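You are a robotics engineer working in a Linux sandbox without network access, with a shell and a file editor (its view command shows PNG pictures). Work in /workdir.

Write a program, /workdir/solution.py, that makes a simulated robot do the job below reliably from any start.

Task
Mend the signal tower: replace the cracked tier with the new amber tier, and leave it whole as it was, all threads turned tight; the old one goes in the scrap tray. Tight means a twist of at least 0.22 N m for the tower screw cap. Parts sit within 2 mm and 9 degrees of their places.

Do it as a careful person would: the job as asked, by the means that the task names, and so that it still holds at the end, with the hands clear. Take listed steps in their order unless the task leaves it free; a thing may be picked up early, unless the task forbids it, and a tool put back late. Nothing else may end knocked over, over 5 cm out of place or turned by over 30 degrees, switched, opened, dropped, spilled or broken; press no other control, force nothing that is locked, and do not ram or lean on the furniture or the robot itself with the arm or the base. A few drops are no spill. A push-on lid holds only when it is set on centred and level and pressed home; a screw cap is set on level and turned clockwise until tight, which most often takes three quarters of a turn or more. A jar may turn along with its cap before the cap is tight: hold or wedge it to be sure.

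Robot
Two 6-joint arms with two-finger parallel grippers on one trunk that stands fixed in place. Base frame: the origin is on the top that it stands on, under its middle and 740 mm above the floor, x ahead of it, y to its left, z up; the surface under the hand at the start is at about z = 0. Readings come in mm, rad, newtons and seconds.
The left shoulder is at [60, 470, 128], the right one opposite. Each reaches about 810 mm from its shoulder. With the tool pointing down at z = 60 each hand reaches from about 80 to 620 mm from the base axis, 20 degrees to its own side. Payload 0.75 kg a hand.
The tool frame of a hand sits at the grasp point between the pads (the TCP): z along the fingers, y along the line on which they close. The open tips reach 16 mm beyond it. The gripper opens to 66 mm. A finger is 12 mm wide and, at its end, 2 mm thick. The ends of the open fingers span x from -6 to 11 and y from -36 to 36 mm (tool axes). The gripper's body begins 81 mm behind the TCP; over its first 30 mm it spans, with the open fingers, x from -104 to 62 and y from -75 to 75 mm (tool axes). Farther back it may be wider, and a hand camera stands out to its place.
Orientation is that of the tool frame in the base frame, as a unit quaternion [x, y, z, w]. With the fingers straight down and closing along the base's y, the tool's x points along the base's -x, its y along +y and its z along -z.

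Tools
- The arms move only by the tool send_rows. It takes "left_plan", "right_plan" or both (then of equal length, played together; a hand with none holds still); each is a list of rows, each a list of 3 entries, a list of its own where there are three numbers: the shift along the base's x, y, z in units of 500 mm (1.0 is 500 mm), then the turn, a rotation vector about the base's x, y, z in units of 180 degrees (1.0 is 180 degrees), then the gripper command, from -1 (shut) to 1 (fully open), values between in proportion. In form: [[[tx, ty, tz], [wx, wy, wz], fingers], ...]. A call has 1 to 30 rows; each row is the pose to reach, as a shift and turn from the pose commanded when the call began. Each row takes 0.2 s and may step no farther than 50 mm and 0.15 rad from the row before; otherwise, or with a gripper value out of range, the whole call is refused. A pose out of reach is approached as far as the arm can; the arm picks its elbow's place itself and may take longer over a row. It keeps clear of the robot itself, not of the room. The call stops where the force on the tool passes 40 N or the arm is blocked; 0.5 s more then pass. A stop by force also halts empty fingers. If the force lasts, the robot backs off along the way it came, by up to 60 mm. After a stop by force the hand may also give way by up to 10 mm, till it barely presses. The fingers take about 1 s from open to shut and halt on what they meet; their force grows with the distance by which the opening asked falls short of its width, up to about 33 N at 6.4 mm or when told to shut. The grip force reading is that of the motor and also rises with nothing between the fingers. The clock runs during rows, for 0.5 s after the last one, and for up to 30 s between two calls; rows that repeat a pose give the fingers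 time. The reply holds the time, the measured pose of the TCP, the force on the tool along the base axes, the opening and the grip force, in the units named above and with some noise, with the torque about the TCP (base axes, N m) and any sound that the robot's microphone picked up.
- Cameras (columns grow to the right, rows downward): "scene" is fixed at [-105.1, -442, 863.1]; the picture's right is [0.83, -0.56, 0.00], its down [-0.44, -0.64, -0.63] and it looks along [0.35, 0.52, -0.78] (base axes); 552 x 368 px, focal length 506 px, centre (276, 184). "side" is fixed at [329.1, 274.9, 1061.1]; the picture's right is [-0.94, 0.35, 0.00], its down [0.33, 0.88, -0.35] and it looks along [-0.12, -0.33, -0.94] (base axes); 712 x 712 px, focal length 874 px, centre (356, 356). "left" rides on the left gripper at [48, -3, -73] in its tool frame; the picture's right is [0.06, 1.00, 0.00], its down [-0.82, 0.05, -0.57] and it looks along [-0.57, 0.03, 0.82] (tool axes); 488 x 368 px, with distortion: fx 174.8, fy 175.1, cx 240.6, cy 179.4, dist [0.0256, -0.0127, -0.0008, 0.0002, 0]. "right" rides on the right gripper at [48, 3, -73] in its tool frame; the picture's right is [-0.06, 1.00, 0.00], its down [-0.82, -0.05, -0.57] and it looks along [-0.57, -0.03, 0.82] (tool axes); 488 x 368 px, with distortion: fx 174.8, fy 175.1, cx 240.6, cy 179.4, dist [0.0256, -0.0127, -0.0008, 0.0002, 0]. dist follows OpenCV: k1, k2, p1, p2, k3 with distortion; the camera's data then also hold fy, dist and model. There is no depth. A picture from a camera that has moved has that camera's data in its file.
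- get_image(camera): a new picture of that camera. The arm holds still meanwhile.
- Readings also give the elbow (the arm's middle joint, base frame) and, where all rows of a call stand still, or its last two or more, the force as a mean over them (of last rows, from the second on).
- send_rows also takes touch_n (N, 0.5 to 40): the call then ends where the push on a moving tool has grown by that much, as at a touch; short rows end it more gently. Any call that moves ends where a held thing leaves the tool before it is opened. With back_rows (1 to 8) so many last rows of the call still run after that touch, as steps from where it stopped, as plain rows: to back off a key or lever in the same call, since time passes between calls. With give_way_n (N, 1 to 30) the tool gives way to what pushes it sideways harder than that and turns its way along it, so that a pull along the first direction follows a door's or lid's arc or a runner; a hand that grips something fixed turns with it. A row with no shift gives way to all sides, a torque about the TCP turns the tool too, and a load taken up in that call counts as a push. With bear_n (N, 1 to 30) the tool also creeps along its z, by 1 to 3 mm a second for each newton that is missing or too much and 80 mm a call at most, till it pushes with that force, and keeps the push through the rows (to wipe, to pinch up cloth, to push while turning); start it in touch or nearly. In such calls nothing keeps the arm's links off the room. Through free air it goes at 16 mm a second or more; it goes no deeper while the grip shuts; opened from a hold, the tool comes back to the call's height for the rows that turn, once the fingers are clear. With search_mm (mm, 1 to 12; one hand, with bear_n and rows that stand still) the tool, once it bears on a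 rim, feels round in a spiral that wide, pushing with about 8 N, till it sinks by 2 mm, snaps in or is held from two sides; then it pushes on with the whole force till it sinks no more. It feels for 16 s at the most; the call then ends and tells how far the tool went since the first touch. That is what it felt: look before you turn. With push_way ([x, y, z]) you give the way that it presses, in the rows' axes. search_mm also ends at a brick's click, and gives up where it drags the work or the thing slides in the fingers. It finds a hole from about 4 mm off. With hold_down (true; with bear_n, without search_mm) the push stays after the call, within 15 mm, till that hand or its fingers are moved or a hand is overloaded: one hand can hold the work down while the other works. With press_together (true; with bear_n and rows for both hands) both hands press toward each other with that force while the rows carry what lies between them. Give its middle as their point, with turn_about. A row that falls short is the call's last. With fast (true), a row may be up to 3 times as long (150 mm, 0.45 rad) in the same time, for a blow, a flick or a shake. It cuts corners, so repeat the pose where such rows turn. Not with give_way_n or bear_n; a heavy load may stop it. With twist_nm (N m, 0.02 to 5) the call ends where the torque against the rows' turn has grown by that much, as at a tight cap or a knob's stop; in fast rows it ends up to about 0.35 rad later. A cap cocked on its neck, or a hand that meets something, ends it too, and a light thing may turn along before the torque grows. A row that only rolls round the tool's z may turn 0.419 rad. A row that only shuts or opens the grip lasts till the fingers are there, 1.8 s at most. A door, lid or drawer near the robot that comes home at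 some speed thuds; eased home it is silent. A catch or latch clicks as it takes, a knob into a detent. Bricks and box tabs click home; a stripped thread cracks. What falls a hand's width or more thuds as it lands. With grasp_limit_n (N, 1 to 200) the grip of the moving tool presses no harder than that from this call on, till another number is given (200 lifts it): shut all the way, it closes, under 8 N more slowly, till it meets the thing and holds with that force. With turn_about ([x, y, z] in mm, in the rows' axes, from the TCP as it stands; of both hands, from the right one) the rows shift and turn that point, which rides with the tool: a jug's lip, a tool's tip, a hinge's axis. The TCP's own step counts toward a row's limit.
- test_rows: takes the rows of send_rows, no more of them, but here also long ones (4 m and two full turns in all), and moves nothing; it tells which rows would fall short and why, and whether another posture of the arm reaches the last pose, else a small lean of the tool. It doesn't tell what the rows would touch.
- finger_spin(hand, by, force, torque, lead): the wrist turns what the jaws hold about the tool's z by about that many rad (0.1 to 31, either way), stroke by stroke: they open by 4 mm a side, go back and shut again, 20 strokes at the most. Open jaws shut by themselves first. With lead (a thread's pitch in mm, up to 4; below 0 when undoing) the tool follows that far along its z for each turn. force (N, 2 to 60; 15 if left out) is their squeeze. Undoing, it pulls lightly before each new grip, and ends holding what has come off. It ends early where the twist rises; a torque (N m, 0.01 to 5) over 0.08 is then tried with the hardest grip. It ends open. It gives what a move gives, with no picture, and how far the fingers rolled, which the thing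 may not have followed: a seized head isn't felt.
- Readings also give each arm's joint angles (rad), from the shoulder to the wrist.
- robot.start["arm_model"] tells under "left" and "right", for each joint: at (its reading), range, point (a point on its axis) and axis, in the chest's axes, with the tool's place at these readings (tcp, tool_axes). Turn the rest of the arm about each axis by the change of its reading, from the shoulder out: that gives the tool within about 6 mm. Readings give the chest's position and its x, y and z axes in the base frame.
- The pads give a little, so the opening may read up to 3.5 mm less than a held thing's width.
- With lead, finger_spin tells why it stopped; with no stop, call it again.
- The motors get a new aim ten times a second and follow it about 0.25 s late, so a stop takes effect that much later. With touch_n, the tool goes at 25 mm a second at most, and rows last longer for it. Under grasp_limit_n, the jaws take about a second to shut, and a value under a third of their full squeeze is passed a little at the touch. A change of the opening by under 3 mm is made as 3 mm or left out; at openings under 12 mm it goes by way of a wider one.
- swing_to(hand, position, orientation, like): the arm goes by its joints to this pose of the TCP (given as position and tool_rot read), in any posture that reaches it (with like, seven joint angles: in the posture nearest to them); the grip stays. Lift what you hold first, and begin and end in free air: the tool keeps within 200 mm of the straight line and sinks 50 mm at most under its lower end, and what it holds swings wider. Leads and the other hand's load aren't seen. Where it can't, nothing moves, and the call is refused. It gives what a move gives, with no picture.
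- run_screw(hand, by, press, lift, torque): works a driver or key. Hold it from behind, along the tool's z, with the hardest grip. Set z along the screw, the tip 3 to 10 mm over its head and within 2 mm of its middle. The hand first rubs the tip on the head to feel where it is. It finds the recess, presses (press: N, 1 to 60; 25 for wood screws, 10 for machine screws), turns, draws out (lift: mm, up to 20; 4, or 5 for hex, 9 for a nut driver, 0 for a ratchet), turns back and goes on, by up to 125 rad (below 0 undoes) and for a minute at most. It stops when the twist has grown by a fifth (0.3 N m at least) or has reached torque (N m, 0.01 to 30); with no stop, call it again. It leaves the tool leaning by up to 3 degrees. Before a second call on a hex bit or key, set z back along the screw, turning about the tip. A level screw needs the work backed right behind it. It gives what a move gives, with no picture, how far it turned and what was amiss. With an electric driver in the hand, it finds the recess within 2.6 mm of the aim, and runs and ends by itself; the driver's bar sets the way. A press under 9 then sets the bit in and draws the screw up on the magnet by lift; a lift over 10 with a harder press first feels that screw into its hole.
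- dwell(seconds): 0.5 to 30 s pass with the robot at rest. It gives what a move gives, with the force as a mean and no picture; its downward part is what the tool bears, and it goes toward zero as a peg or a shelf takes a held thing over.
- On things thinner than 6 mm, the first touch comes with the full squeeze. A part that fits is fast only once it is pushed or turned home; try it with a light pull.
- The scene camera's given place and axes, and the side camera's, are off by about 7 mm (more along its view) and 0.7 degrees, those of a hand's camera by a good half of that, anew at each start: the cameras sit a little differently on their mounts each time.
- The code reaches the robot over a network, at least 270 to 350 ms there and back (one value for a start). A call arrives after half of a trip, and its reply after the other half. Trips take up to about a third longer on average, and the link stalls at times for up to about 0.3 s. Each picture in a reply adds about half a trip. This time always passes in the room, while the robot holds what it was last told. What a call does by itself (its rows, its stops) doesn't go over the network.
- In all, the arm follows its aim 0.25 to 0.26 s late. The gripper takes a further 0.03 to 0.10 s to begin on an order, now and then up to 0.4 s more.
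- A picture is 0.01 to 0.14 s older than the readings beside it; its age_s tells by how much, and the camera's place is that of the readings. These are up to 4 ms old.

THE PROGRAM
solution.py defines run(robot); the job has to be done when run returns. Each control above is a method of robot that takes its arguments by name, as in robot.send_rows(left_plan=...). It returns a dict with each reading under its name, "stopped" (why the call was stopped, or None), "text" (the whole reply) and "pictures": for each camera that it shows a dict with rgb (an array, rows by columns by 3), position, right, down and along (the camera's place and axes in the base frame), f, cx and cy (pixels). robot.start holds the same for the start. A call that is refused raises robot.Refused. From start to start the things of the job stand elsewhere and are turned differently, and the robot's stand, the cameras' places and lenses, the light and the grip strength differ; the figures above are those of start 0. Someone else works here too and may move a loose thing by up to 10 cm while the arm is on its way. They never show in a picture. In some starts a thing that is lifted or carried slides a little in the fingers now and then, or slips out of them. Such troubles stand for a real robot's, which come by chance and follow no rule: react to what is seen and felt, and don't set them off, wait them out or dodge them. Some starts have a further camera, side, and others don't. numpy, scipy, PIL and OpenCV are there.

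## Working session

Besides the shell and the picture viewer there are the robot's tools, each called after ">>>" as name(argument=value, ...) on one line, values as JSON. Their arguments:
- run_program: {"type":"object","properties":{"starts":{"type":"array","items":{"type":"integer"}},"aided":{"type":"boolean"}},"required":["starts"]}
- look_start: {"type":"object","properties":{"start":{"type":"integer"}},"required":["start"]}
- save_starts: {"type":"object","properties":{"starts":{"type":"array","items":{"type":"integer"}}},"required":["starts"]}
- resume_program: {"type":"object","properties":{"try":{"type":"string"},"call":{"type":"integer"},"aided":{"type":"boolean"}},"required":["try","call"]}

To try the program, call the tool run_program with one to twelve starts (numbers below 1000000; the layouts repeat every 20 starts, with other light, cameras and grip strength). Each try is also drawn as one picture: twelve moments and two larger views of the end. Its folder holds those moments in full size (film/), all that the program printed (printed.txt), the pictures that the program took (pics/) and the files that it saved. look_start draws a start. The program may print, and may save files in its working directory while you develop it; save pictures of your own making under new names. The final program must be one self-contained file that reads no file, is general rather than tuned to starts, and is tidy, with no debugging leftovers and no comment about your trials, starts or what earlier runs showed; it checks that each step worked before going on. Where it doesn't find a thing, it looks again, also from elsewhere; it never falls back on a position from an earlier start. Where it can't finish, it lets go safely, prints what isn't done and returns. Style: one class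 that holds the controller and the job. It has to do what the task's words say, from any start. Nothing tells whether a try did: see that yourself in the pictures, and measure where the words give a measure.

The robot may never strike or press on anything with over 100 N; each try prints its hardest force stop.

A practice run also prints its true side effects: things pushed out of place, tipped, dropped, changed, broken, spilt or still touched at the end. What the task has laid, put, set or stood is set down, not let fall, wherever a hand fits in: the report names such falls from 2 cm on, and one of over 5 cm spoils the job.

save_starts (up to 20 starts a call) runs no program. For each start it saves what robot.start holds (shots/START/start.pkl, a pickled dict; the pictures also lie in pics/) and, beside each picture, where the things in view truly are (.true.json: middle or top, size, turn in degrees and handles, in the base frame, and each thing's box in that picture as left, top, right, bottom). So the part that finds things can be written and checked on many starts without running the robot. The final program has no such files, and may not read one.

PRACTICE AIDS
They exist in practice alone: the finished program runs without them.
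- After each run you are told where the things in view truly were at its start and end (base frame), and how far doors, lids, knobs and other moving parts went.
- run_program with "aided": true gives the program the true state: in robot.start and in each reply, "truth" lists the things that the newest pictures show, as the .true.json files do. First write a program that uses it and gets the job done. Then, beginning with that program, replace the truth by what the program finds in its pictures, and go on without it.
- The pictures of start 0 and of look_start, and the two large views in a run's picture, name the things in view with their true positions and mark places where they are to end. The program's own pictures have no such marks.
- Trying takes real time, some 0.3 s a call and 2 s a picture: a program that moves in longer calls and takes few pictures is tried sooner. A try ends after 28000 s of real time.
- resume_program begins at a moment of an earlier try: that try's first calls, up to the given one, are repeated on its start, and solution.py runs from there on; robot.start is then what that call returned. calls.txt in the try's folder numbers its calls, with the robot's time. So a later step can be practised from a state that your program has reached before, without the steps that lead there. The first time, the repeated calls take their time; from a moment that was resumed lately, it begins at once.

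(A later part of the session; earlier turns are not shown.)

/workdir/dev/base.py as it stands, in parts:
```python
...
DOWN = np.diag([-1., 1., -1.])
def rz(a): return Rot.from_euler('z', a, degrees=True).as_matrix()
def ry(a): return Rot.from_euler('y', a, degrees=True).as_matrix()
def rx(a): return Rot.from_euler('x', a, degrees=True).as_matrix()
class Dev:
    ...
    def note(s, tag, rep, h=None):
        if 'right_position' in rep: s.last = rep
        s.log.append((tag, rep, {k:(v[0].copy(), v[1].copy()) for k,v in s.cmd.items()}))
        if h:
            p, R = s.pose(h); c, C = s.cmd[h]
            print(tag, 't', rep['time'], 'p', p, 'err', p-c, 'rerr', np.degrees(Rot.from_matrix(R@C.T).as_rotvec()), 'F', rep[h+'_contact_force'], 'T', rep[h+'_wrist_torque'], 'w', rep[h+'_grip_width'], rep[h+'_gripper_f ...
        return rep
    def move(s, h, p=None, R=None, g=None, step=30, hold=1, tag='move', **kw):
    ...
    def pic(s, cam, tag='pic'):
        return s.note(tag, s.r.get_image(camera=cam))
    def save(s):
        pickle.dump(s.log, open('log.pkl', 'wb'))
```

View /workdir/dev/a.png

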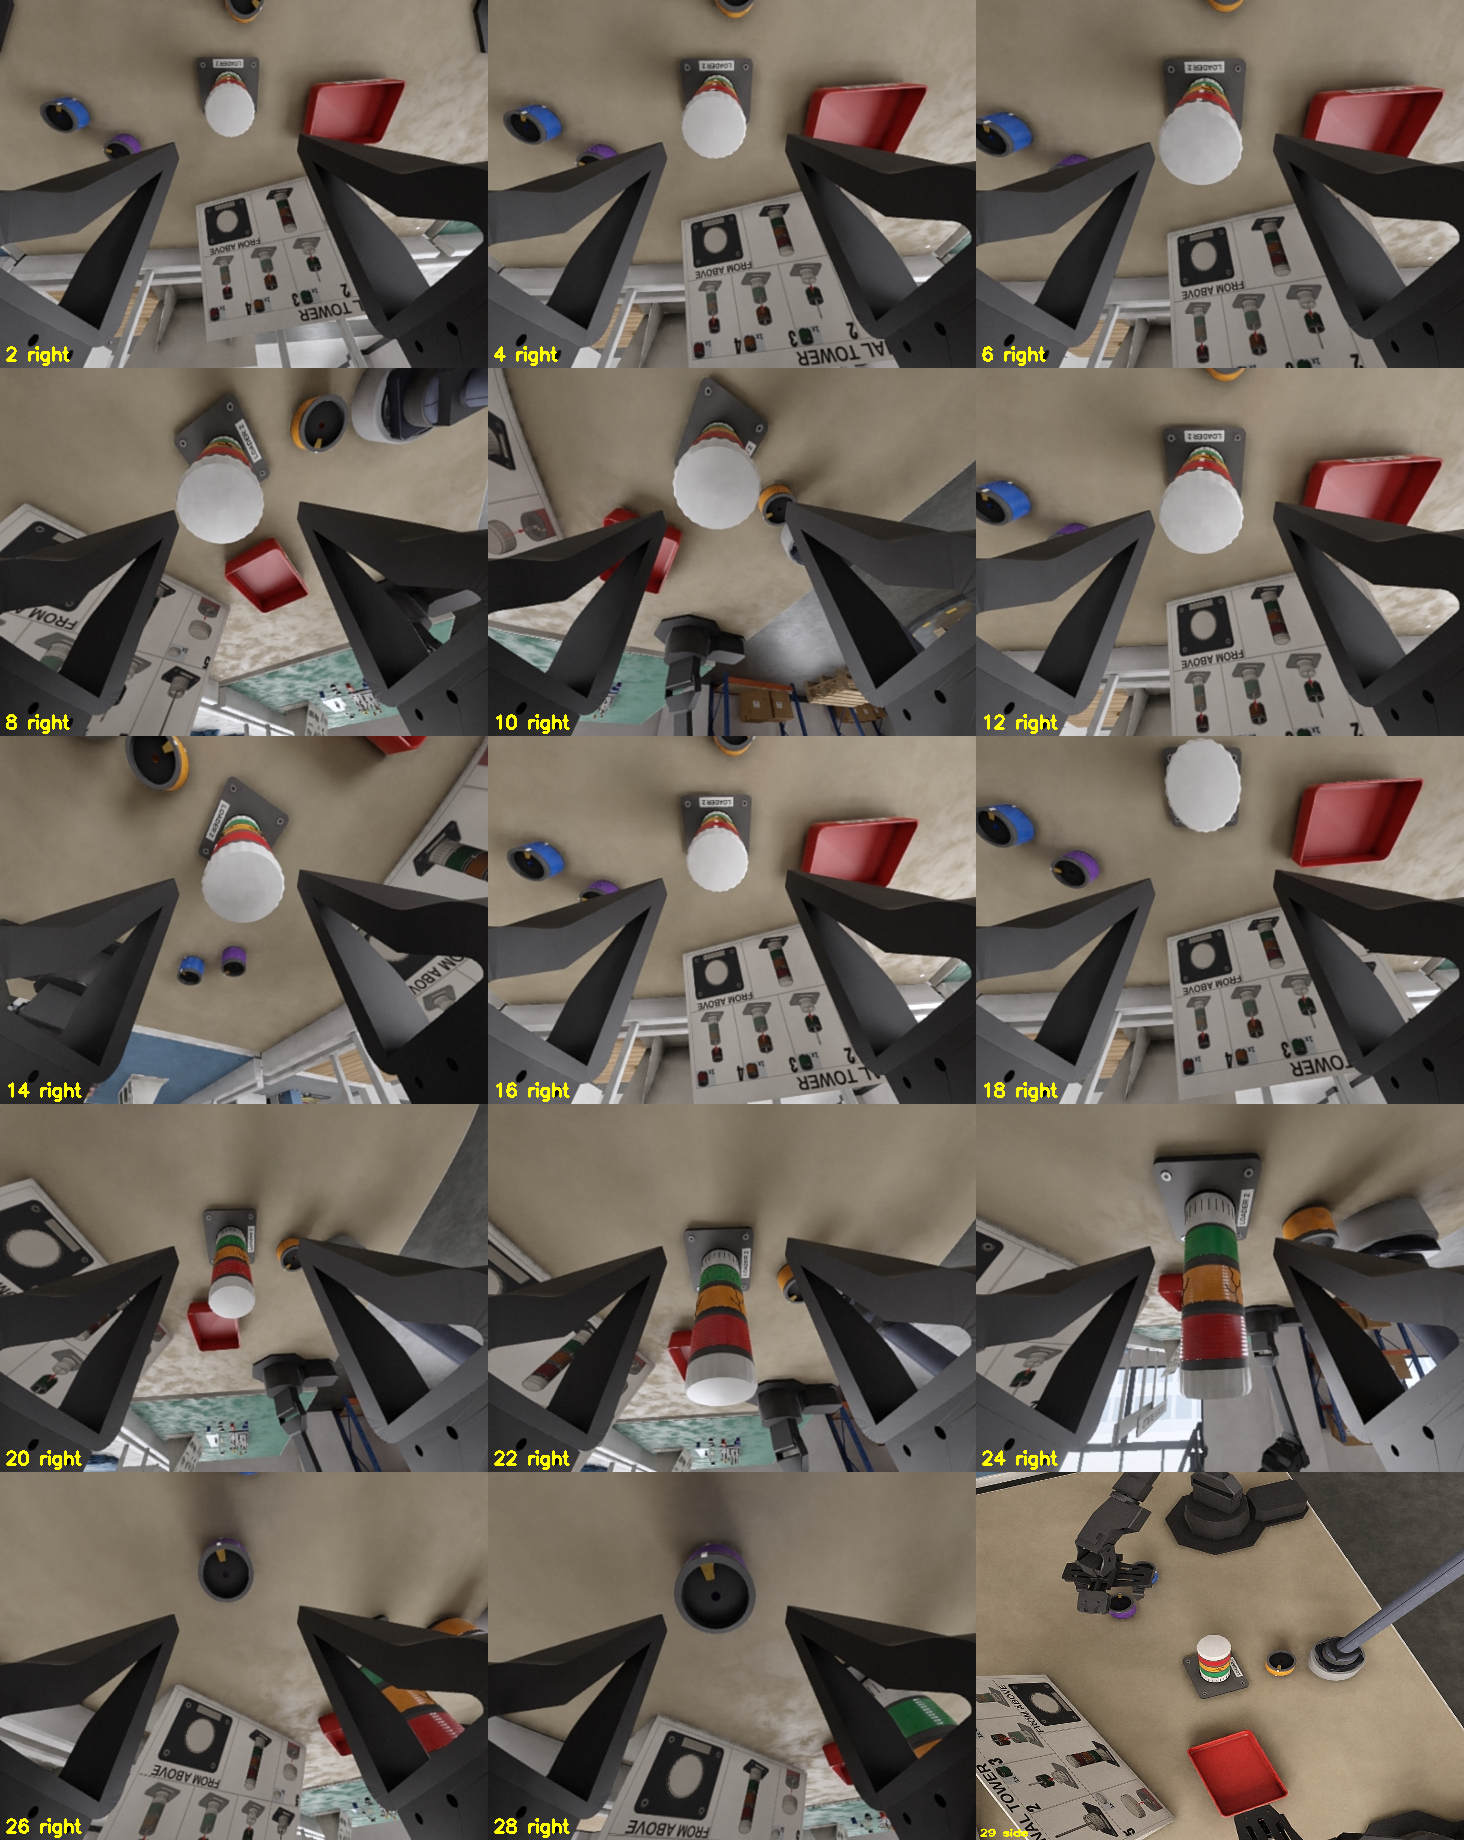

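```bash
cd /workdir; python3 -c "
import pickle,cv2,numpy as np
log=pickle.load(open('runs/002_start0/log.pkl','rb'))
def crop(i,x0,y0,x1,y1,k): return cv2.resize(log[i][1]['pictures']['right']['rgb'][y0:y1,x0:x1,::-1],None,fx=k,fy=k,interpolation=cv2.INTER_CUBIC)
a=crop(24,170,40,300,300,4); b=crop(28,175,55,279,185,8)
cv2.imwrite('dev/a.png',np.hstack([a,b]))
print(log[28][1]['truth'])
"
```

```text
[{'name': 'green tier', 'centre': [220.0, -50.0, 65.0], 'size': [54.0, 54.0, 46.0], 'yaw': -90.0, 'tilt': 0, 'foot_top_z': [42.0, 88.0]}, {'name': 'amber tier', 'centre': [101.0, -24.0, 23.0], 'size': [54.0, 54.0, 46.0], 'yaw': 144.0, 'tilt': 0, 'foot_top_z': [0.0, 46.0]}, {'name': 'red tier', 'centre': [220.0, -50.0, 145.0], 'size': [54.0, 54.0, 46.0], 'yaw': -90.0, 'tilt': 0, 'foot_top_z': [122.0, 168.0]}, {'name': 'tower screw cap', 'centre': [220.0, -50.0, 177.0], 'size': [54.0, 54.0, 18.0], 'yaw': -90.0, 'tilt': 0, 'foot_top_z': [168.0, 186.0]}, {'name': 'cracked tier', 'centre': [220.0, -50.0, 105.0], 'size': [54.0, 54.0, 46.0], 'yaw': -90.0, 'tilt': 0, 'foot_top_z': [82.0, 128.0]}, {'name': 'scrap', 'top': [270.0, 190.0, 4.0], 'size': [154.0, 114.0], 'yaw': -87.0}, {'name': 'purple tier', 'centre': [330.0, -275.0, 23.0], 'size': [54.0, 54.0, 46.0], 'yaw': -20.0, 'tilt': 0, 'foot_top_z': [0.0, 46.0]}, {'name': 'blue tier', 'centre': [260.0, -350.0, 23.0], 'size': [54.0, 54.0, 46.0], 'yaw': -120.0, 'tilt': 0, 'foot_top_z': [0.0, 46.0]}, {'name': 'scrap tray', 'centre': [270.0, 190.0, 20.0], 'size': [160.0, 120.0, 40.0], 'yaw': -87.0, 'tilt': 0, 'foot_top_z': [0.0, 40.0]}, {'name': 'signal tower leaflet', 'centre': [551.0, 72.0, 133.0], 'size': [420.0, 193.0, 265.0], 'yaw': -74.0, 'tilt': 0, 'foot_top_z': [0.0, 265.0]}]
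```

View /workdir/dev/a.png

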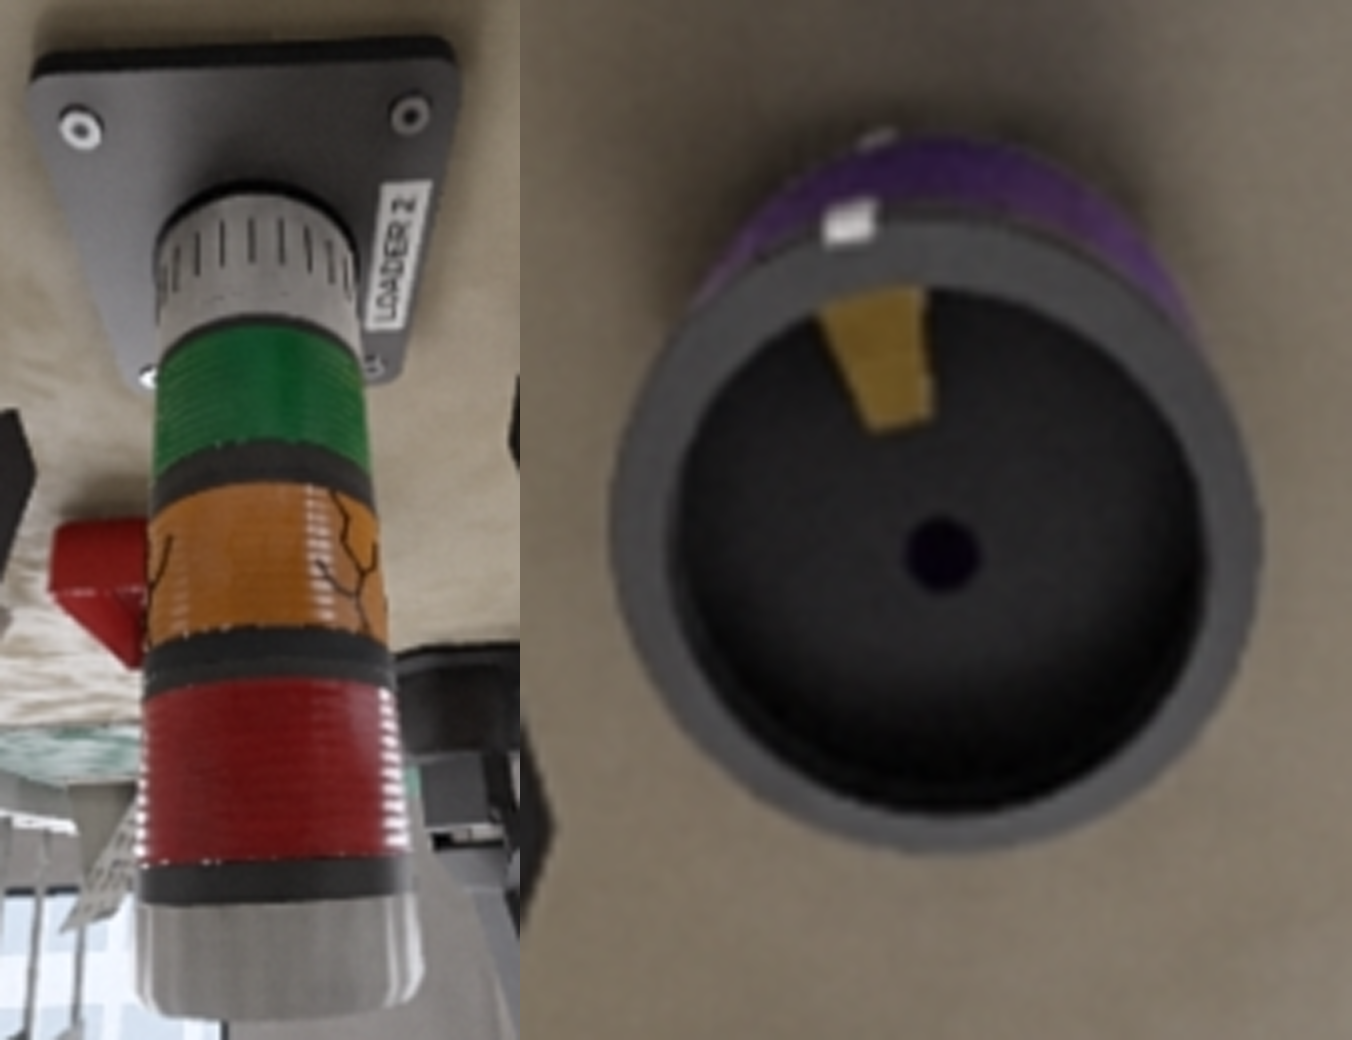

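```bash
cd /workdir; cat > dev/kin.py <<'E'
import numpy as np
from scipy.spatial.transform import Rotation as Rot
J6=[0,1,3,4,5,6]
def rod(w):
    t=np.linalg.norm(w)
    if t<1e-12: return np.eye(3)
    k=w/t; K=np.array([[0,-k[2],k[1]],[k[2],0,-k[0]],[-k[1],k[0],0]])
    return np.eye(3)+np.sin(t)*K+(1-np.cos(t))*K@K
class Kin:
    def __init__(s,start,h):
        m=start['arm_model'][h]
        s.at=np.array(m['at'])[J6]; s.pt=np.array(m['point'])[J6]+np.array([0,0,128.]); s.ax=np.array(m['axis'])[J6]
        s.ax/=np.linalg.norm(s.ax,axis=1)[:,None]
        s.tcp=np.array(m['tcp'])+[0,0,128.]; s.R=Rot.from_matrix(np.array(m['tool_axes']).T).as_matrix()
        s.rng=np.array(m['range'])[J6]
    def fk(s,q,full=False):
        R=np.eye(3); t=np.zeros(3); P=[];A=[]
        for j in range(6):
            P.append(R@s.pt[j]+t); A.append(R@s.ax[j])
            E=rod(s.ax[j]*(q[j]-s.at[j]))
            t=t+R@(s.pt[j]-E@s.pt[j]); R=R@E
        p=R@s.tcp+t
        if full: return p,R@s.R,np.array(P),np.array(A)
        return p,R@s.R
    def jac(s,q):
        p,R,P,A=s.fk(q,True)
        return np.vstack([np.cross(A,p-P).T,A.T])
    def ik(s,p,R,q):
        q=np.array(q,float)
        for i in range(50):
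            a,A=s.fk(q); e=np.r_[p-a,Rot.from_matrix(R@A.T).as_rotvec()]
            d=np.linalg.solve(s.jac(q),e); q+=d*min(1,.3/np.abs(d).max()) if np.abs(d).max()>0 else 0
            if np.abs(d).max()<1e-7: break
        return q
E
cat > dev/an1.py <<'E'
import pickle,sys; sys.path.insert(0,'dev')
from kin import *
np.set_printoptions(precision=2, suppress=True, linewidth=200)
st=pickle.load(open('shots/0/start.pkl','rb')); K=Kin(st,'right')
log=pickle.load(open('runs/002_start0/log.pkl','rb'))
qp=None
for tag,r,cmd in log:
    if 'time' not in r: continue
    q=np.array(r['right_joint angles'])[J6]; p=np.array(r['right_position']); R=Rot.from_quat(r['right_tool_rot']).as_matrix()
    a,A=K.fk(q)
    qc=K.ik(*cmd['right'],q); qm=K.ik(p,R,q)
    J=K.jac(q); J[:3]/=1000
    tau=J.T@np.r_[r['right_contact_force'],r['right_wrist_torque']]
    print('fkerr',a-p,'q',q,'lag(deg)',np.degrees(qm-qc),'tau',tau,'dq',np.degrees(q-qp).round(0) if qp is not None else '')
    qp=q
E
python3 dev/an1.py
```

```text
fkerr [ 0.57 -0.02 -0.27] q [1.04 0.35 0.72 0.   2.09 1.04] lag(deg) [-0.02  0.06 -0.09  0.05  0.19  0.01] tau [ 0.03  1.6   2.09  0.06  1.04 -0.03] dq 
fkerr [ 0.08  0.35 -0.09] q [ 1.21  0.4   0.75 -0.01  1.98  1.21] lag(deg) [ 0.05 -0.82  0.52 -0.31  0.07 -0.07] tau [-0.12  0.39  1.93  0.04  1.93 -0.08] dq [ 9.  3.  2. -0. -6.  9.]
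fkerr [-0.36 -0.01  0.19] q [ 1.21  0.36  1.   -0.01  1.8   1.21] lag(deg) [ 0.14  1.12  0.42 -0.32 -0.06  0.18] tau [ 0.14 -0.76 -3.64  0.07 -2.75 -0.07] dq [  0.  -2.  14.   0. -10.   0.]
fkerr [-0.2   0.04 -0.22] q [ 1.21  0.34  1.18 -0.01  1.66  1.21] lag(deg) [ 0.15  1.11  0.48 -0.31 -0.11  0.25] tau [-0.23 -0.62 -3.8  -0.07 -2.7   0.01] dq [ 0. -1. 10.  0. -9.  0.]
fkerr [0.25 0.12 0.04] q [1.2  0.34 1.18 0.02 1.66 0.16] lag(deg) [-0.33  1.03  0.54  0.94  0.32 -0.  ] tau [ 0.05  0.07 -1.88  0.11 -1.49  0.05] dq [ -1.  -0.   0.   1.   0. -60.]
fkerr [ 0.37 -0.35 -0.03] q [ 1.2   0.34  1.16  0.02  1.69 -0.89] lag(deg) [-0.41  1.11 -0.68  1.04  1.73  0.11] tau [0.25 0.98 1.19 0.08 0.43 0.02] dq [ -0.   0.  -1.   0.   1. -60.]
fkerr [ 0.36 -0.06  0.49] q [1.21 0.33 1.18 0.   1.65 1.2 ] lag(deg) [-0.02  0.77  1.06  0.02 -0.6  -0.14] tau [-0.26  0.37 -2.22 -0.06 -1.97 -0.03] dq [  0.  -0.   1.  -1.  -2. 120.]
fkerr [0.14 0.19 0.36] q [ 1.22  0.33  1.18 -0.02  1.66  2.26] lag(deg) [ 0.57  0.85  0.65 -1.07  0.43  0.34] tau [-0.04  1.7   1.65 -0.07  0.4  -0.02] dq [ 1.  0. -0. -1.  1. 60.]
fkerr [ 0.01 -0.06  0.37] q [ 1.21  0.34  1.01 -0.01  1.8   1.22] lag(deg) [ 0.25 -0.56  1.19 -0.34 -0.39  0.63] tau [-0.14  2.02  3.35 -0.1   1.72  0.04] dq [ -0.   0. -10.   1.   8. -60.]
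fkerr [-0.33 -0.04 -0.36] q [ 1.11  0.42  0.87 -0.    1.85  1.11] lag(deg) [ 0.11 -1.17  1.56 -0.16 -0.6   0.29] tau [0.09 1.66 4.02 0.01 2.87 0.  ] dq [-6.  5. -8.  0.  3. -6.]
fkerr [-0.49  0.14  0.25] q [ 1.1   0.03  1.45  0.02  1.7  -0.47] lag(deg) [-0.6   1.46 -0.96  1.08  1.32 -0.31] tau [ 0.06  0.1  -2.95  0.03 -2.03  0.01] dq [ -1. -23.  33.   1.  -9. -91.]
fkerr [ 0.26  0.07 -0.01] q [ 1.09  0.02  1.77  0.02  1.37 -0.47] lag(deg) [-0.72 -0.23 -0.42  1.1   1.38 -0.47] tau [-0.25 -0.78 -1.91 -0.15 -0.65  0.03] dq [ -0.  -1.  18.   0. -19.  -0.]
fkerr [-0.44  0.28 -0.2 ] q [ 0.98 -0.11  2.17  0.46  0.73 -0.89] lag(deg) [-0.47  0.71 -0.52  0.58  2.1  -0.45] tau [-0.34  0.32 -2.59  0.2  -1.44 -0.03] dq [ -7.  -7.  23.  25. -37. -24.]
fkerr [ 0.13 -0.09  0.43] q [ 0.61 -0.07  1.9   0.02  1.32 -0.44] lag(deg) [-0.58 -0.78  0.21  1.23  1.04 -0.99] tau [ 0.2   0.86  3.08  0.11  1.37 -0.  ] dq [-21.   2. -15. -25.  34.  26.]
fkerr [0.45 0.46 0.19] q [ 0.61  0.02  2.04  0.02  1.09 -0.44] lag(deg) [-0.78 -1.22 -0.25  1.3   1.5  -1.23] tau [ 0.02 -1.11 -1.17  0.    0.01  0.01] dq [ -0.   5.   8.  -0. -13.   0.]
```

```bash
cd /workdir; cat > dev/vis.py <<'E'
import numpy as np, cv2
from scipy.spatial.transform import Rotation as Rot
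from scipy.optimize import least_squares
class Cam:
    def __init__(s,p):
        s.rgb=p['rgb']; s.f=p['f']; s.fy=p.get('fy',p['f']); s.cx=p['cx']; s.cy=p['cy']
        s.d=np.array(p.get('dist',[0]*5),float)
        s.R=Rot.from_matrix(np.array([p['right'],p['down'],p['along']]).T).as_matrix(); s.p=np.array(p['position'],float)
        s.R0=s.R.copy(); s.p0=s.p.copy()
        s.img=cv2.GaussianBlur(s.rgb.astype(np.float32),(0,0),.6)
    def proj(s,X,R=None,p=None):
        R=s.R if R is None else R; p=s.p if p is None else p
        c=(X-p)@R; z=np.maximum(c[...,2],1e-3); x=c[...,0]/z; y=c[...,1]/z; r2=np.minimum(x*x+y*y,4); k1,k2,p1,p2,k3=s.d
        g=1+k1*r2+k2*r2*r2+k3*r2**3
        return np.stack([s.f*(x*g+2*p1*x*y+p2*(r2+2*x*x))+s.cx-.5, s.fy*(y*g+p1*(r2+2*y*y)+2*p2*x*y)+s.cy-.5],-1)
    def ray(s,uv):
        uv=np.array(uv,float).reshape(-1,1,2)+.5
        n=cv2.undistortPoints(uv,np.array([[s.f,0,s.cx],[0,s.fy,s.cy],[0,0,1]]),s.d).reshape(-1,2)
        d=np.c_[n,np.ones(len(n))]@s.R.T
        return d/np.linalg.norm(d,axis=1)[:,None]
    def plane(s,uv,z):
        d=s.ray(uv); return s.p+d*((z-s.p[2])/d[:,2])[:,None]
E
cat > dev/an2.py <<'E'
import pickle,sys; sys.path.insert(0,'dev')
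from vis import *
np.set_printoptions(precision=2, suppress=True, linewidth=200)
log=pickle.load(open('runs/002_start0/log.pkl','rb'))
# plate geometry from the fixed side camera
for s in (1,2,3,5):
    st=pickle.load(open(f'shots/{s}/start.pkl','rb')); c=Cam(st['pictures']['side'])
    import json
    T=[t for t in json.load(open(f'shots/{s}/pics/000_side.true.json'))['things'] if t['name']=='red tier'][0]['centre']
    g=np.arange(-80,80,.25); X,Y=np.meshgrid(g,g)
    uv=c.proj(np.stack([T[0]-Y,T[1]-X,8+0*X],-1)).astype(np.float32)
    im=cv2.remap(c.rgb,uv[...,0],uv[...,1],cv2.INTER_CUBIC)[...,::-1].copy()
    for k in range(0,640,40): im[k,::4]=(0,255,255); im[::4,k]=(0,255,255)
    cv2.imwrite(f'dev/t{s}.png',im)
cv2.imwrite('dev/a.png',np.vstack([np.hstack([cv2.imread(f'dev/t{s}.png') for s in ss]) for ss in ((1,2),(3,5))]))
E
python3 dev/an2.py
```

```text
(no output)
```

View /workdir/dev/a.png

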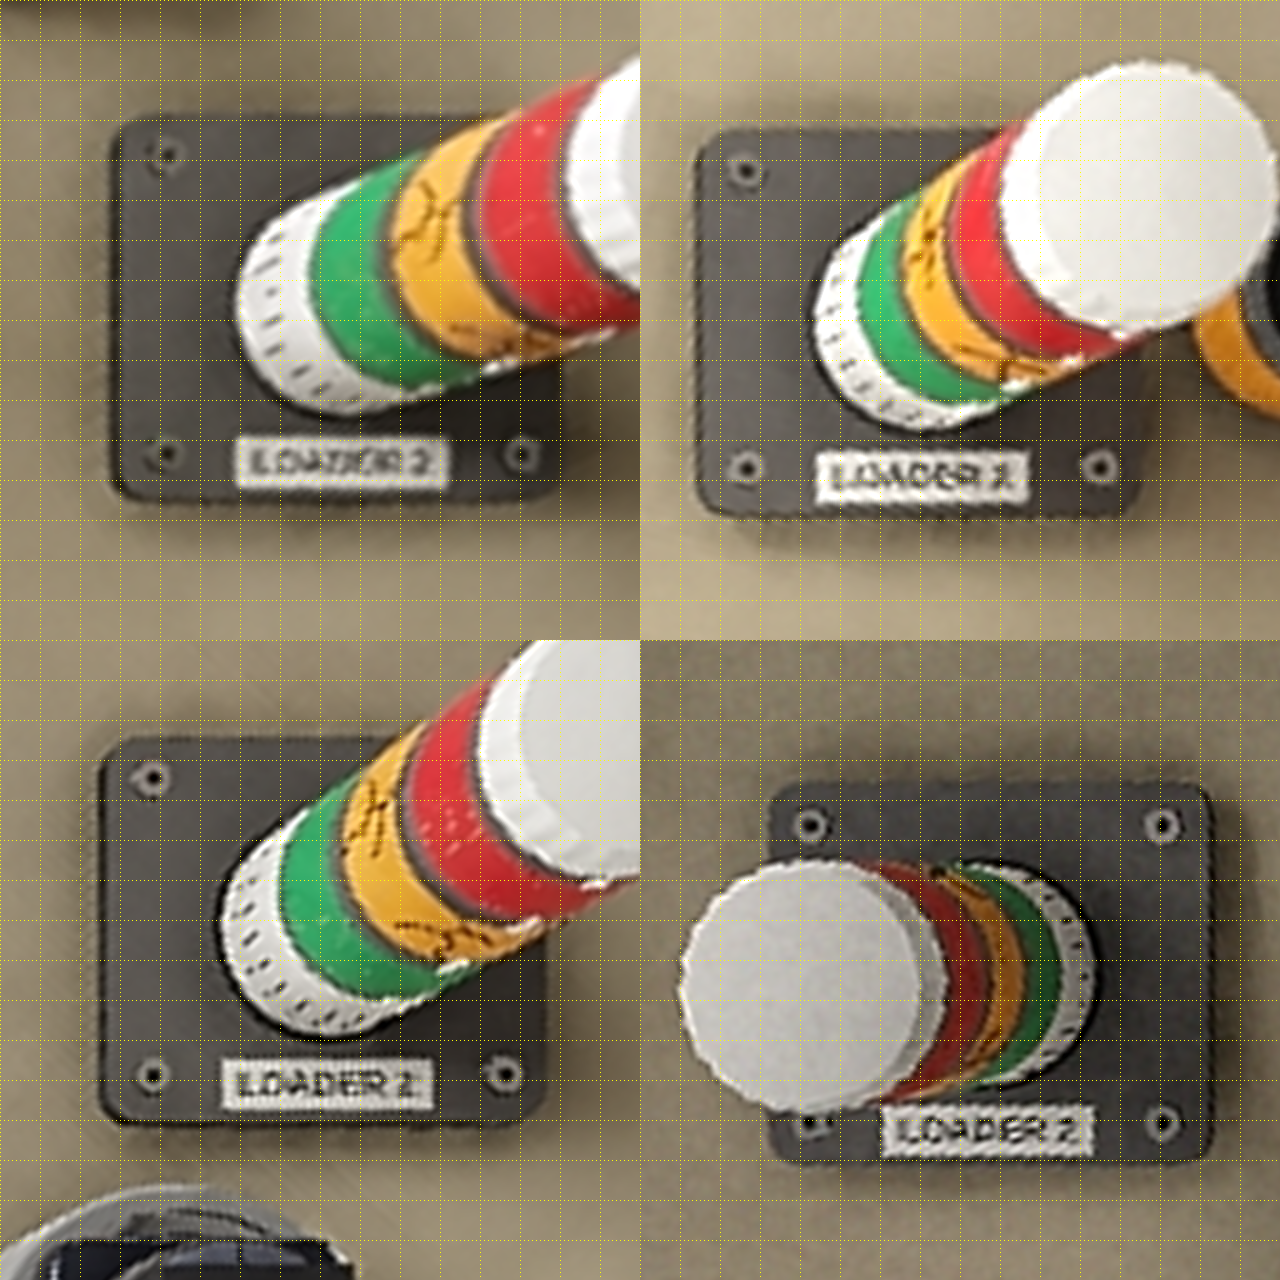

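```bash
cd /workdir; cat > dev/fit.py <<'E'
from vis import *
from scipy.ndimage import map_coordinates
from kin import rod
def signal(img,name):
    r,g,b=img[...,0],img[...,1],img[...,2]
    if name=='red': return r-g
    if name=='amber': return r-b
    if name=='green': return g-r
    if name=='white': return (r+g+b)/3
    if name=='blue': return b
    if name=='dark': return -(r+g)/2
    if name=='black': return -(r+g+b)/3
G=dict(px=48,py=55,pz=8,lx0=-43.5,lx1=-31.5,ly=26,rb=27,zb0=10.5,zb1=48,rl=26.8,zl0=10,zl1=40,rc=26.7,zc0=168,zc1=186,rc0=26.7,rs=26.8,rsb=27)
def ring(r,z,phi,up,radial=0):
    e=np.stack([np.cos(phi),np.sin(phi),0*phi],-1)
    return r*e+[0,0,z], np.stack([-e[:,1],e[:,0],0*phi],-1), e*radial+[0,0,up]
def line(a,b,inward,n):
    a=np.array(a,float);b=np.array(b,float);t=(np.arange(n)+.5)[:,None]/n
    return a+(b-a)*t,np.tile((b-a)/np.linalg.norm(b-a),(n,1)),np.tile(np.array(inward,float),(n,1))
def hidden(X,c,r,z0,z1):
    d=c-X; a=(d[:,:2]**2).sum(1); b=(X[:,:2]*d[:,:2]).sum(1); k=(X[:,:2]**2).sum(1)-r*r
    D=b*b-a*k; s=np.sqrt(np.maximum(D,0)); t0=np.maximum((-b-s)/a,0); t1=np.minimum((-b+s)/a,1)
    za=X[:,2]+t0*d[:,2]; zb=X[:,2]+t1*d[:,2]
    return (D>0)&(t1>t0)&(np.maximum(za,zb)>z0)&(np.minimum(za,zb)<z1)
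def tower(c,G,tiers=('green','amber','red'),cap=True,vis=None):
    """c: camera in the tower frame; returns list of (name,signal,X,T,inward)"""
    out=[]; top=48+40*len(tiers)+(18 if cap else 0)
    def add(name,sig,XTI,ok=None):
        X,T,I=XTI
        if vis is not None: ok=vis[name]
        elif ok is None: ok=np.ones(len(X),bool)
        out.append((name,sig,X[ok],T[ok],I[ok],ok))
    free=lambda X:~hidden(X,c,29.5,0,top+2)
    px,py,pz=G['px'],G['py'],G['pz']
    for s in (1,-1):
        z=0 if s*c[0]>px else pz; L=line([s*px,-46,z],[s*px,46,z],[-s,0,0],16); add(f'plx{s}','dark',L,free(L[0]))
        z=0 if s*c[1]>py else pz; L=line([-39,s*py,z],[39,s*py,z],[0,-s,0],14); add(f'ply{s}','dark',L,free(L[0]))
        L=line([G['lx0']+2,s*G['ly'],pz],[G['lx1']-2,s*G['ly'],pz],[0,-s,0],3); add(f'lby{s}','white',L,free(L[0]))
    L=line([G['lx0'],-24,pz],[G['lx0'],24,pz],[1,0,0],10); add('lb0','white',L,free(L[0]))
    L=line([G['lx1'],-24,pz],[G['lx1'],24,pz],[-1,0,0],10); add('lb1','white',L,free(L[0]))
    a=np.arctan2(c[1],c[0]); D=np.hypot(c[0],c[1]); h=np.arccos(min(1,27/D))
    if vis is not None: a,h=vis['_']
    out.append(('_',None,None,None,None,(a,h)))
    if h>.3:
        phi=a+np.linspace(-.85,.85,17)*h
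        add('b0','white',ring(G['rb'],G['zb0'],phi,1)); add('b1','white',ring(G['rb'],G['zb1'],phi,-1))
        for i,t in enumerate(tiers):
            z=42+40*i
            add(t+'0',t,ring(G['rl'],z+G['zl0'],phi,1)); add(t+'1',t,ring(G['rl'],z+G['zl1'],phi,-1))
            for s in (1,-1):
                b=a+s*h; e=np.array([np.cos(b),np.sin(b),0])
                add(f'{t}s{s}',t,line(e*G['rs']+[0,0,z+13],e*G['rs']+[0,0,z+37],-e,5))
        if cap: add('c0','white',ring(G['rc0'],G['zc0'],phi,1))
    if cap and c[2]>190:
        phi=a+np.pi+np.linspace(-1,1,61)*(np.pi-h-.1)
        add('c1','blue',ring(G['rc'],G['zc1'],phi,0,-1))
    return out
def search(cam,sig,X,T,I,L):
    u=cam.proj(X); t=cam.proj(X+T*.2)-u; t/=np.linalg.norm(t,axis=1)[:,None]+1e-9
    n=np.c_[-t[:,1],t[:,0]]; n*=np.sign(((cam.proj(X+I*.2)-u)*n).sum(1))[:,None]
    s=np.arange(-L-1,L+1.01,.25)
    P=u[:,None,None]+n[:,None,None]*s[None,:,None,None]+t[:,None,None]*np.array([-1,0,1.])[None,None,:,None]
    if not hasattr(cam,'sig'): cam.sig={}
    if sig not in cam.sig: cam.sig[sig]=signal(cam.img,sig)
    v=map_coordinates(cam.sig[sig],[P[...,1],P[...,0]],order=1,mode='nearest').mean(-1)
    d=v[:,8:]-v[:,:-8]; s=s[4:-4]
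    k=np.argmax(d*np.exp(-.5*(s/L)**2*.5),1); i=np.arange(len(k))
    for _ in range(3):
        k=np.clip(k,1,len(s)-2); k=k+np.argmax(np.stack([d[i,k-1],d[i,k],d[i,k+1]]),0)-1
    ok=(k>1)&(k<len(s)-2); k=np.clip(k,2,len(s)-3)
    a,b,c=d[i,k-2],d[i,k],d[i,k+2]; off=s[k]+.5*np.clip(.5*(a-c)/np.minimum(a-2*b+c,-1e-6),-1,1)
    H,W=cam.rgb.shape[:2]
    ok&=(b>8)&(u[:,0]>3)&(u[:,0]<W-4)&(u[:,1]>3)&(u[:,1]<H-4)
    return u+n*off[:,None],n,ok*np.minimum(1,b/20)
def measure(cam,org,G,L,**kw):
    M=tower(cam.p-org,G,**kw); out={}
    for name,sig,X,T,I,ok in M:
        if sig and len(X): out[name]=search(cam,sig,X+org,T,I,L)
    return out,{m[0]:m[5] for m in M}
def resid(cam,org,G,meas,vis,R,p,**kw):
    M=[m for m in tower(cam.p-org,G,vis=vis,**kw) if m[0] in meas]
    u=cam.proj(np.vstack([m[2] for m in M])+org,R,p)
    m,n,w=[np.concatenate([meas[x[0]][k] for x in M]) for k in range(3)]
    return ((u-m)*n).sum(1)*w
def coarse(cam,org,G,S=28,**kw):
    M=[m for m in tower(cam.p-org,G,**kw) if m[1] and len(m[2])]
    sc=np.zeros((2*S+1,2*S+1)); us=[]
    for name,sig,X,T,I,ok in M:
        X=X+org; u=cam.proj(X); t=cam.proj(X+T*.2)-u; t/=np.linalg.norm(t,axis=1)[:,None]+1e-9
        n=np.c_[-t[:,1],t[:,0]]; n*=np.sign(((cam.proj(X+I*.2)-u)*n).sum(1))[:,None]
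        im=cv2.GaussianBlur(signal(cam.img,sig),(0,0),1.5); P=S+2
        gx=np.pad(np.gradient(im,axis=1),P); gy=np.pad(np.gradient(im,axis=0),P)
        for (x,y),(a,b) in zip(np.round(u).astype(int),n):
            if 0<=x<im.shape[1] and 0<=y<im.shape[0]:
                w=np.s_[y+2:y+3+2*S,x+2:x+3+2*S]; sc+=np.clip(gx[w]*a+gy[w]*b,-2,6); us.append((x,y))
    y,x=np.unravel_index(sc.argmax(),sc.shape); u=np.mean(us,0)
    a,b=cam.ray([u,u+[x-S,y-S]])
    cam.R=rod(np.cross(b,a))@cam.R
def fitcam(cam,org,G,**kw):
    coarse(cam,org,G,**kw)
    for L in (6,4,3,2,2):
        meas,vis=measure(cam,org,G,L,**kw)
        R0,p0=cam.R,cam.p
        f=lambda x:np.r_[resid(cam,org,G,meas,vis,rod(x[:3])@R0,p0+x[3:],**kw),(p0+x[3:]-cam.p0)/(30 if L<5 else 5)]
        r=least_squares(f,np.zeros(6),loss='cauchy',f_scale=L/5,x_scale=[.01]*3+[1]*3)
        cam.R=rod(r.x[:3])@R0; cam.p=p0+r.x[3:]
    cam.cov=np.linalg.inv(r.jac.T@r.jac)*.3**2
    return np.median(np.abs(r.fun[r.fun!=0]))
def draw(cam,org,G,k=4,**kw):
    M=[m for m in tower(cam.p-org,G,**kw) if m[1] and len(m[2])]
    u=cam.proj(np.vstack([m[2] for m in M])+org); c=((u.min(0)+u.max(0))/2).astype(int); h=int(max(np.ptp(u,axis=0))/2+8)
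    k=500/(2*h)
    A=np.array([[k,0,-k*(c[0]-h)],[0,k,-k*(c[1]-h)]]); im=cv2.warpAffine(cam.rgb[...,::-1],A,(500,500),flags=cv2.INTER_CUBIC)
    for v in u: cv2.circle(im,tuple(((A@np.r_[v,1])*8).astype(int)),10,(255,255,0),-1,cv2.LINE_AA,3)
    return im
E
cat > dev/an2.py <<'E'
import pickle,sys; sys.path.insert(0,'dev')
from fit import *
np.set_printoptions(precision=2, suppress=True, linewidth=200)
log=pickle.load(open('runs/002_start0/log.pkl','rb'))
org=np.array([220,-50,0.]); cams=[]
for i in range(2,26,2):
    c=Cam(log[i][1]['pictures']['right']); e=fitcam(c,org,G); cams.append(c)
for it in range(3):
    ms=[measure(c,org,G,2.5) for c in cams]
    keys=[k for k in G if k not in('zc1',)]
    def f(x):
        g=dict(G); g.update(zip(keys,x[:len(keys)])); y=x[len(keys):].reshape(-1,6)
        return np.concatenate([resid(c,org,g,m[0],m[1],rod(v[:3])@c.R,c.p+v[3:]) for c,m,v in zip(cams,ms,y)]+[[(g['zc0']-168)*3,(g['zb1']-48)*3]])
    r=least_squares(f,np.r_[[G[k] for k in keys],np.zeros(6*len(cams))],loss='cauchy',f_scale=.4,x_scale='jac',max_nfev=12)
    G.update(zip(keys,r.x[:len(keys)]))
    for c,v in zip(cams,r.x[len(keys):].reshape(-1,6)): c.R=rod(v[:3])@c.R; c.p=c.p+v[3:]
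    print({k:round(float(v),2) for k,v in G.items()},np.median(np.abs(r.fun[r.fun!=0])))
for c in cams: print('dp',c.p-c.p0,'drot',np.degrees(Rot.from_matrix(c.R@c.R0.T).as_rotvec()),'sd',np.degrees(np.sqrt(np.diag(c.cov))[:3]),np.sqrt(np.diag(c.cov))[3:])
ims=[draw(cams[i],org,G) for i in (0,2,3,9,10,11)]
cv2.imwrite('dev/a.png',np.vstack([np.hstack(ims[:3]),np.hstack(ims[3:])]))
E
time python3 dev/an2.py
```

```text
{'px': 48.0, 'py': 55.0, 'pz': 8.0, 'lx0': -43.5, 'lx1': -31.5, 'ly': 26.0, 'rb': 27.0, 'zb0': 10.5, 'zb1': 48.0, 'rl': 26.8, 'zl0': 10.0, 'zl1': 40.0, 'rc': 26.7, 'zc0': 168.0, 'zc1': 186.0, 'rc0': 26.7, 'rs': 26.8, 'rsb': 27.0} 0.3078572961143183
{'px': 48.0, 'py': 55.0, 'pz': 8.0, 'lx0': -43.5, 'lx1': -31.5, 'ly': 26.0, 'rb': 27.0, 'zb0': 10.5, 'zb1': 48.0, 'rl': 26.8, 'zl0': 10.0, 'zl1': 40.0, 'rc': 26.7, 'zc0': 168.0, 'zc1': 186.0, 'rc0': 26.7, 'rs': 26.8, 'rsb': 27.0} 0.3078572961143183
{'px': 48.0, 'py': 55.0, 'pz': 8.0, 'lx0': -43.5, 'lx1': -31.5, 'ly': 26.0, 'rb': 27.0, 'zb0': 10.5, 'zb1': 48.0, 'rl': 26.8, 'zl0': 10.0, 'zl1': 40.0, 'rc': 26.7, 'zc0': 168.0, 'zc1': 186.0, 'rc0': 26.7, 'rs': 26.8, 'rsb': 27.0} 0.3078572961143183
dp [-3.01 -0.49  7.53] drot [3.13 0.17 3.59] sd [0.06 0.06 0.32] [0.34 0.41 0.32]
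dp [-3.95  0.89  8.32] drot [3.12 0.09 3.11] sd [0.05 0.04 0.22] [0.19 0.29 0.18]
dp [-2.76  3.24  7.93] drot [3.19 0.32 1.18] sd [0.05 0.05 0.27] [0.16 0.27 0.11]
dp [-2.37  5.03  5.34] drot [3.2  0.72 2.77] sd [0.05 0.04 0.29] [0.21 0.22 0.1 ]
dp [-4.24  6.23  4.59] drot [3.06 1.64 2.56] sd [0.05 0.04 0.26] [0.23 0.15 0.11]
dp [-3.01  3.13  8.06] drot [3.22 0.24 1.12] sd [0.05 0.05 0.29] [0.17 0.3  0.11]
dp [-5.93  1.1   9.26] drot [2.56 0.14 2.88] sd [0.05 0.05 0.24] [0.23 0.2  0.11]
dp [-3.34  1.25  8.11] drot [3.09 0.15 2.87] sd [0.06 0.05 0.31] [0.21 0.36 0.19]
dp [0.06 0.75 6.5 ] drot [3.04 0.69 3.05] sd [0.09 0.11 0.32] [0.32 0.27 0.24]
dp [-4.5   0.69  4.4 ] drot [3.94 0.75 2.87] sd [0.08 0.07 0.38] [1.05 0.41 0.2 ]
dp [-3.47  2.69  0.27] drot [4.26 0.64 2.75] sd [0.06 0.06 0.25] [0.7  0.18 0.15]
dp [-1.72  7.9   4.09] drot [ 2.66 -1.71  1.12] sd [0.08 0.06 0.17] [0.48 0.19 0.17]
real	0m11.365s
user	0m10.735s
sys	0m0.412s
```

View /workdir/dev/a.png

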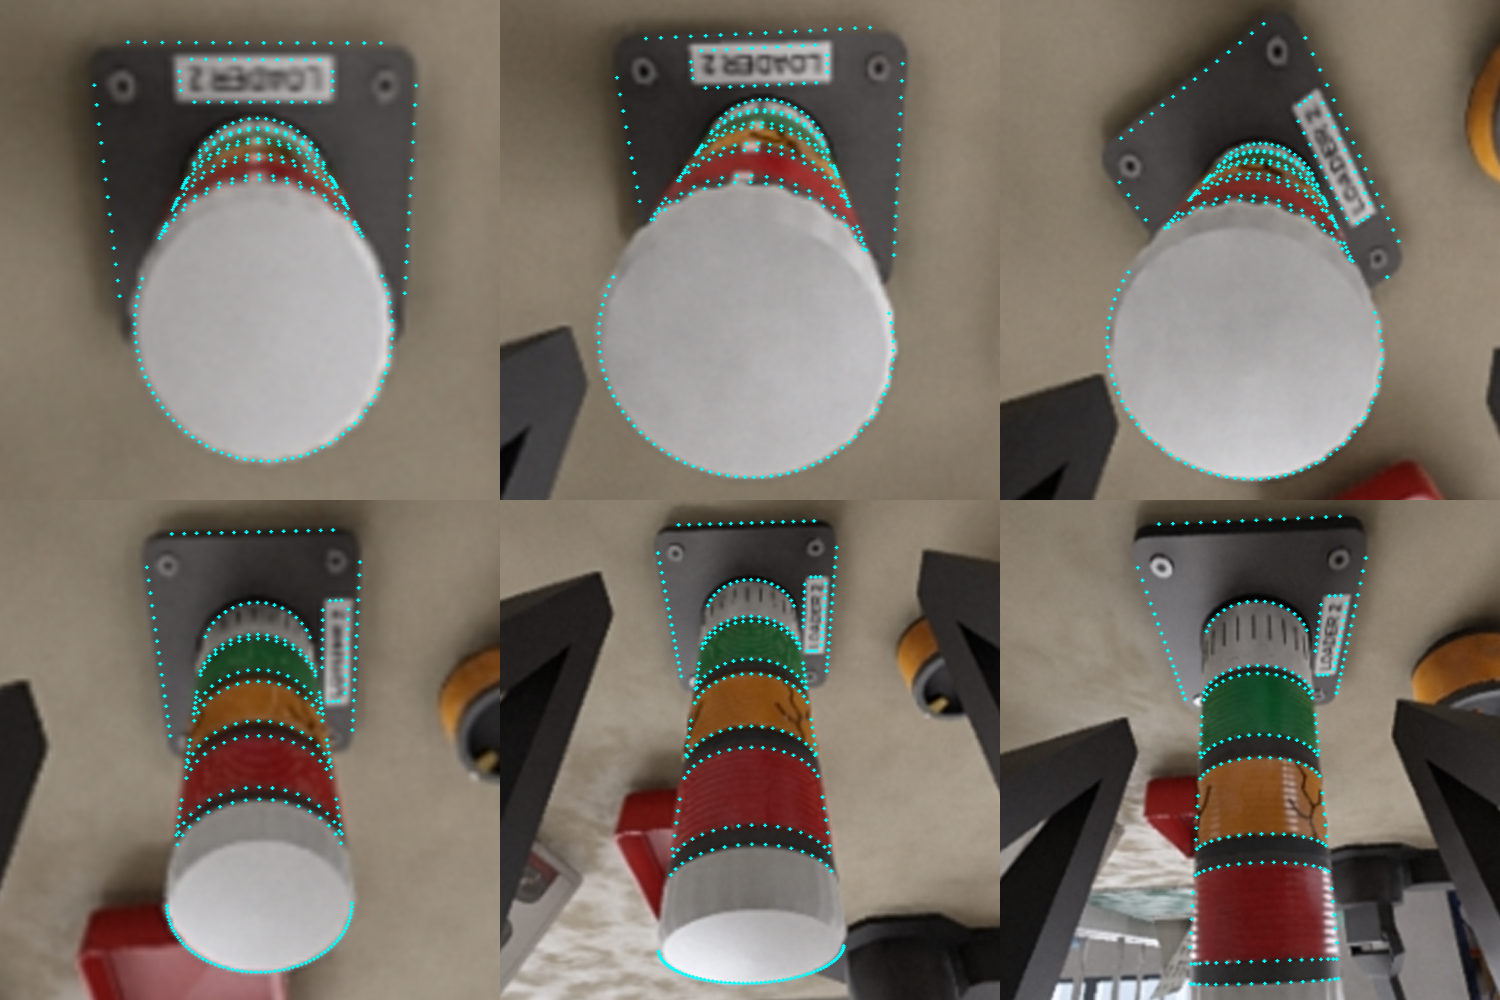

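```bash
cd /workdir; cat > dev/e2.py <<'E'
def run(robot):
    d = Dev(robot)
    T = [t for t in robot.start['truth'] if t['name']=='red tier'][0]['centre']
    T = np.array([T[0], T[1], 0.])
    rng = np.random.default_rng(1)
    try:
        for h, sg in (('right', -1), ('left', 1)):
            o = 'left' if h == 'right' else 'right'
            d.move(o, [250, -sg*400, 330], DOWN)
            sh = np.array([60, sg*470, 0]); v = T-sh; az = np.degrees(np.arctan2(v[1], v[0]))
            if np.hypot(v[0], v[1]) > 535: continue
            u = v/np.linalg.norm(v)
            for a in (0, -45, -90, -45, 0, 45, 90, 45, 0):
                R = rz(az+a)@DOWN
                d.move(h, T+[0, 0, 230]+R[:, 0]*15, R, tag='roll'); d.pic(h)
            for i in range(22):
                a = rng.uniform(-60, 60); back = rng.uniform(30, 230)
                z = rng.uniform(240, 300) if back < 130 else rng.uniform(110, 280)
                look = rz(a*.7)@u
                p = T-look*back+[0, 0, z]
                if p[0] < 110: p[0] = 110
                if p[0] > 330: p[0] = 330
                w = T-p; yaw = np.degrees(np.arctan2(w[1], w[0]))+rng.uniform(-20, 20)
                tilt = max(0, np.degrees(np.arctan2(np.hypot(w[0], w[1])+48, z+73-186))-42)
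                R = rz(yaw)@ry(-tilt)@rx(rng.uniform(-8, 8))@DOWN
                c = d.cmd[h][0]
                if c[2] < 240: d.move(h, [c[0], c[1], 240], hold=0)
                if z < 240: d.move(h, [p[0], p[1], 240], R, hold=0)
                d.move(h, p, R, tag='rand'); d.pic(h)
            c = d.cmd[h][0]
            d.move(h, [c[0], c[1], 260], hold=0)
            R = rz(az)@DOWN; p = T+[0, 0, 230]+R[:, 0]*20
            for e in ([1,0,0], [-1,0,0], [0,1,0], [0,-1,0], [0,0,1]):
                d.move(h, p+np.array(e)*20, R, tag='off'); d.move(h, p, R, tag='back'); d.pic(h)
            for k in range(6): d.move(h, p+[k+1, 0, 0], R, tag='step')
            for k in range(6): d.move(h, p+[6, k+1, 0], R, tag='step')
            d.note('dwell', robot.dwell(seconds=2), h)
            d.note('dwell', robot.dwell(seconds=5), h)
            d.move(h, p+[0, 0, 40], R)
    finally:
        d.save()
E
cat dev/base.py dev/e2.py > solution.py
```

```text
(no output)
```

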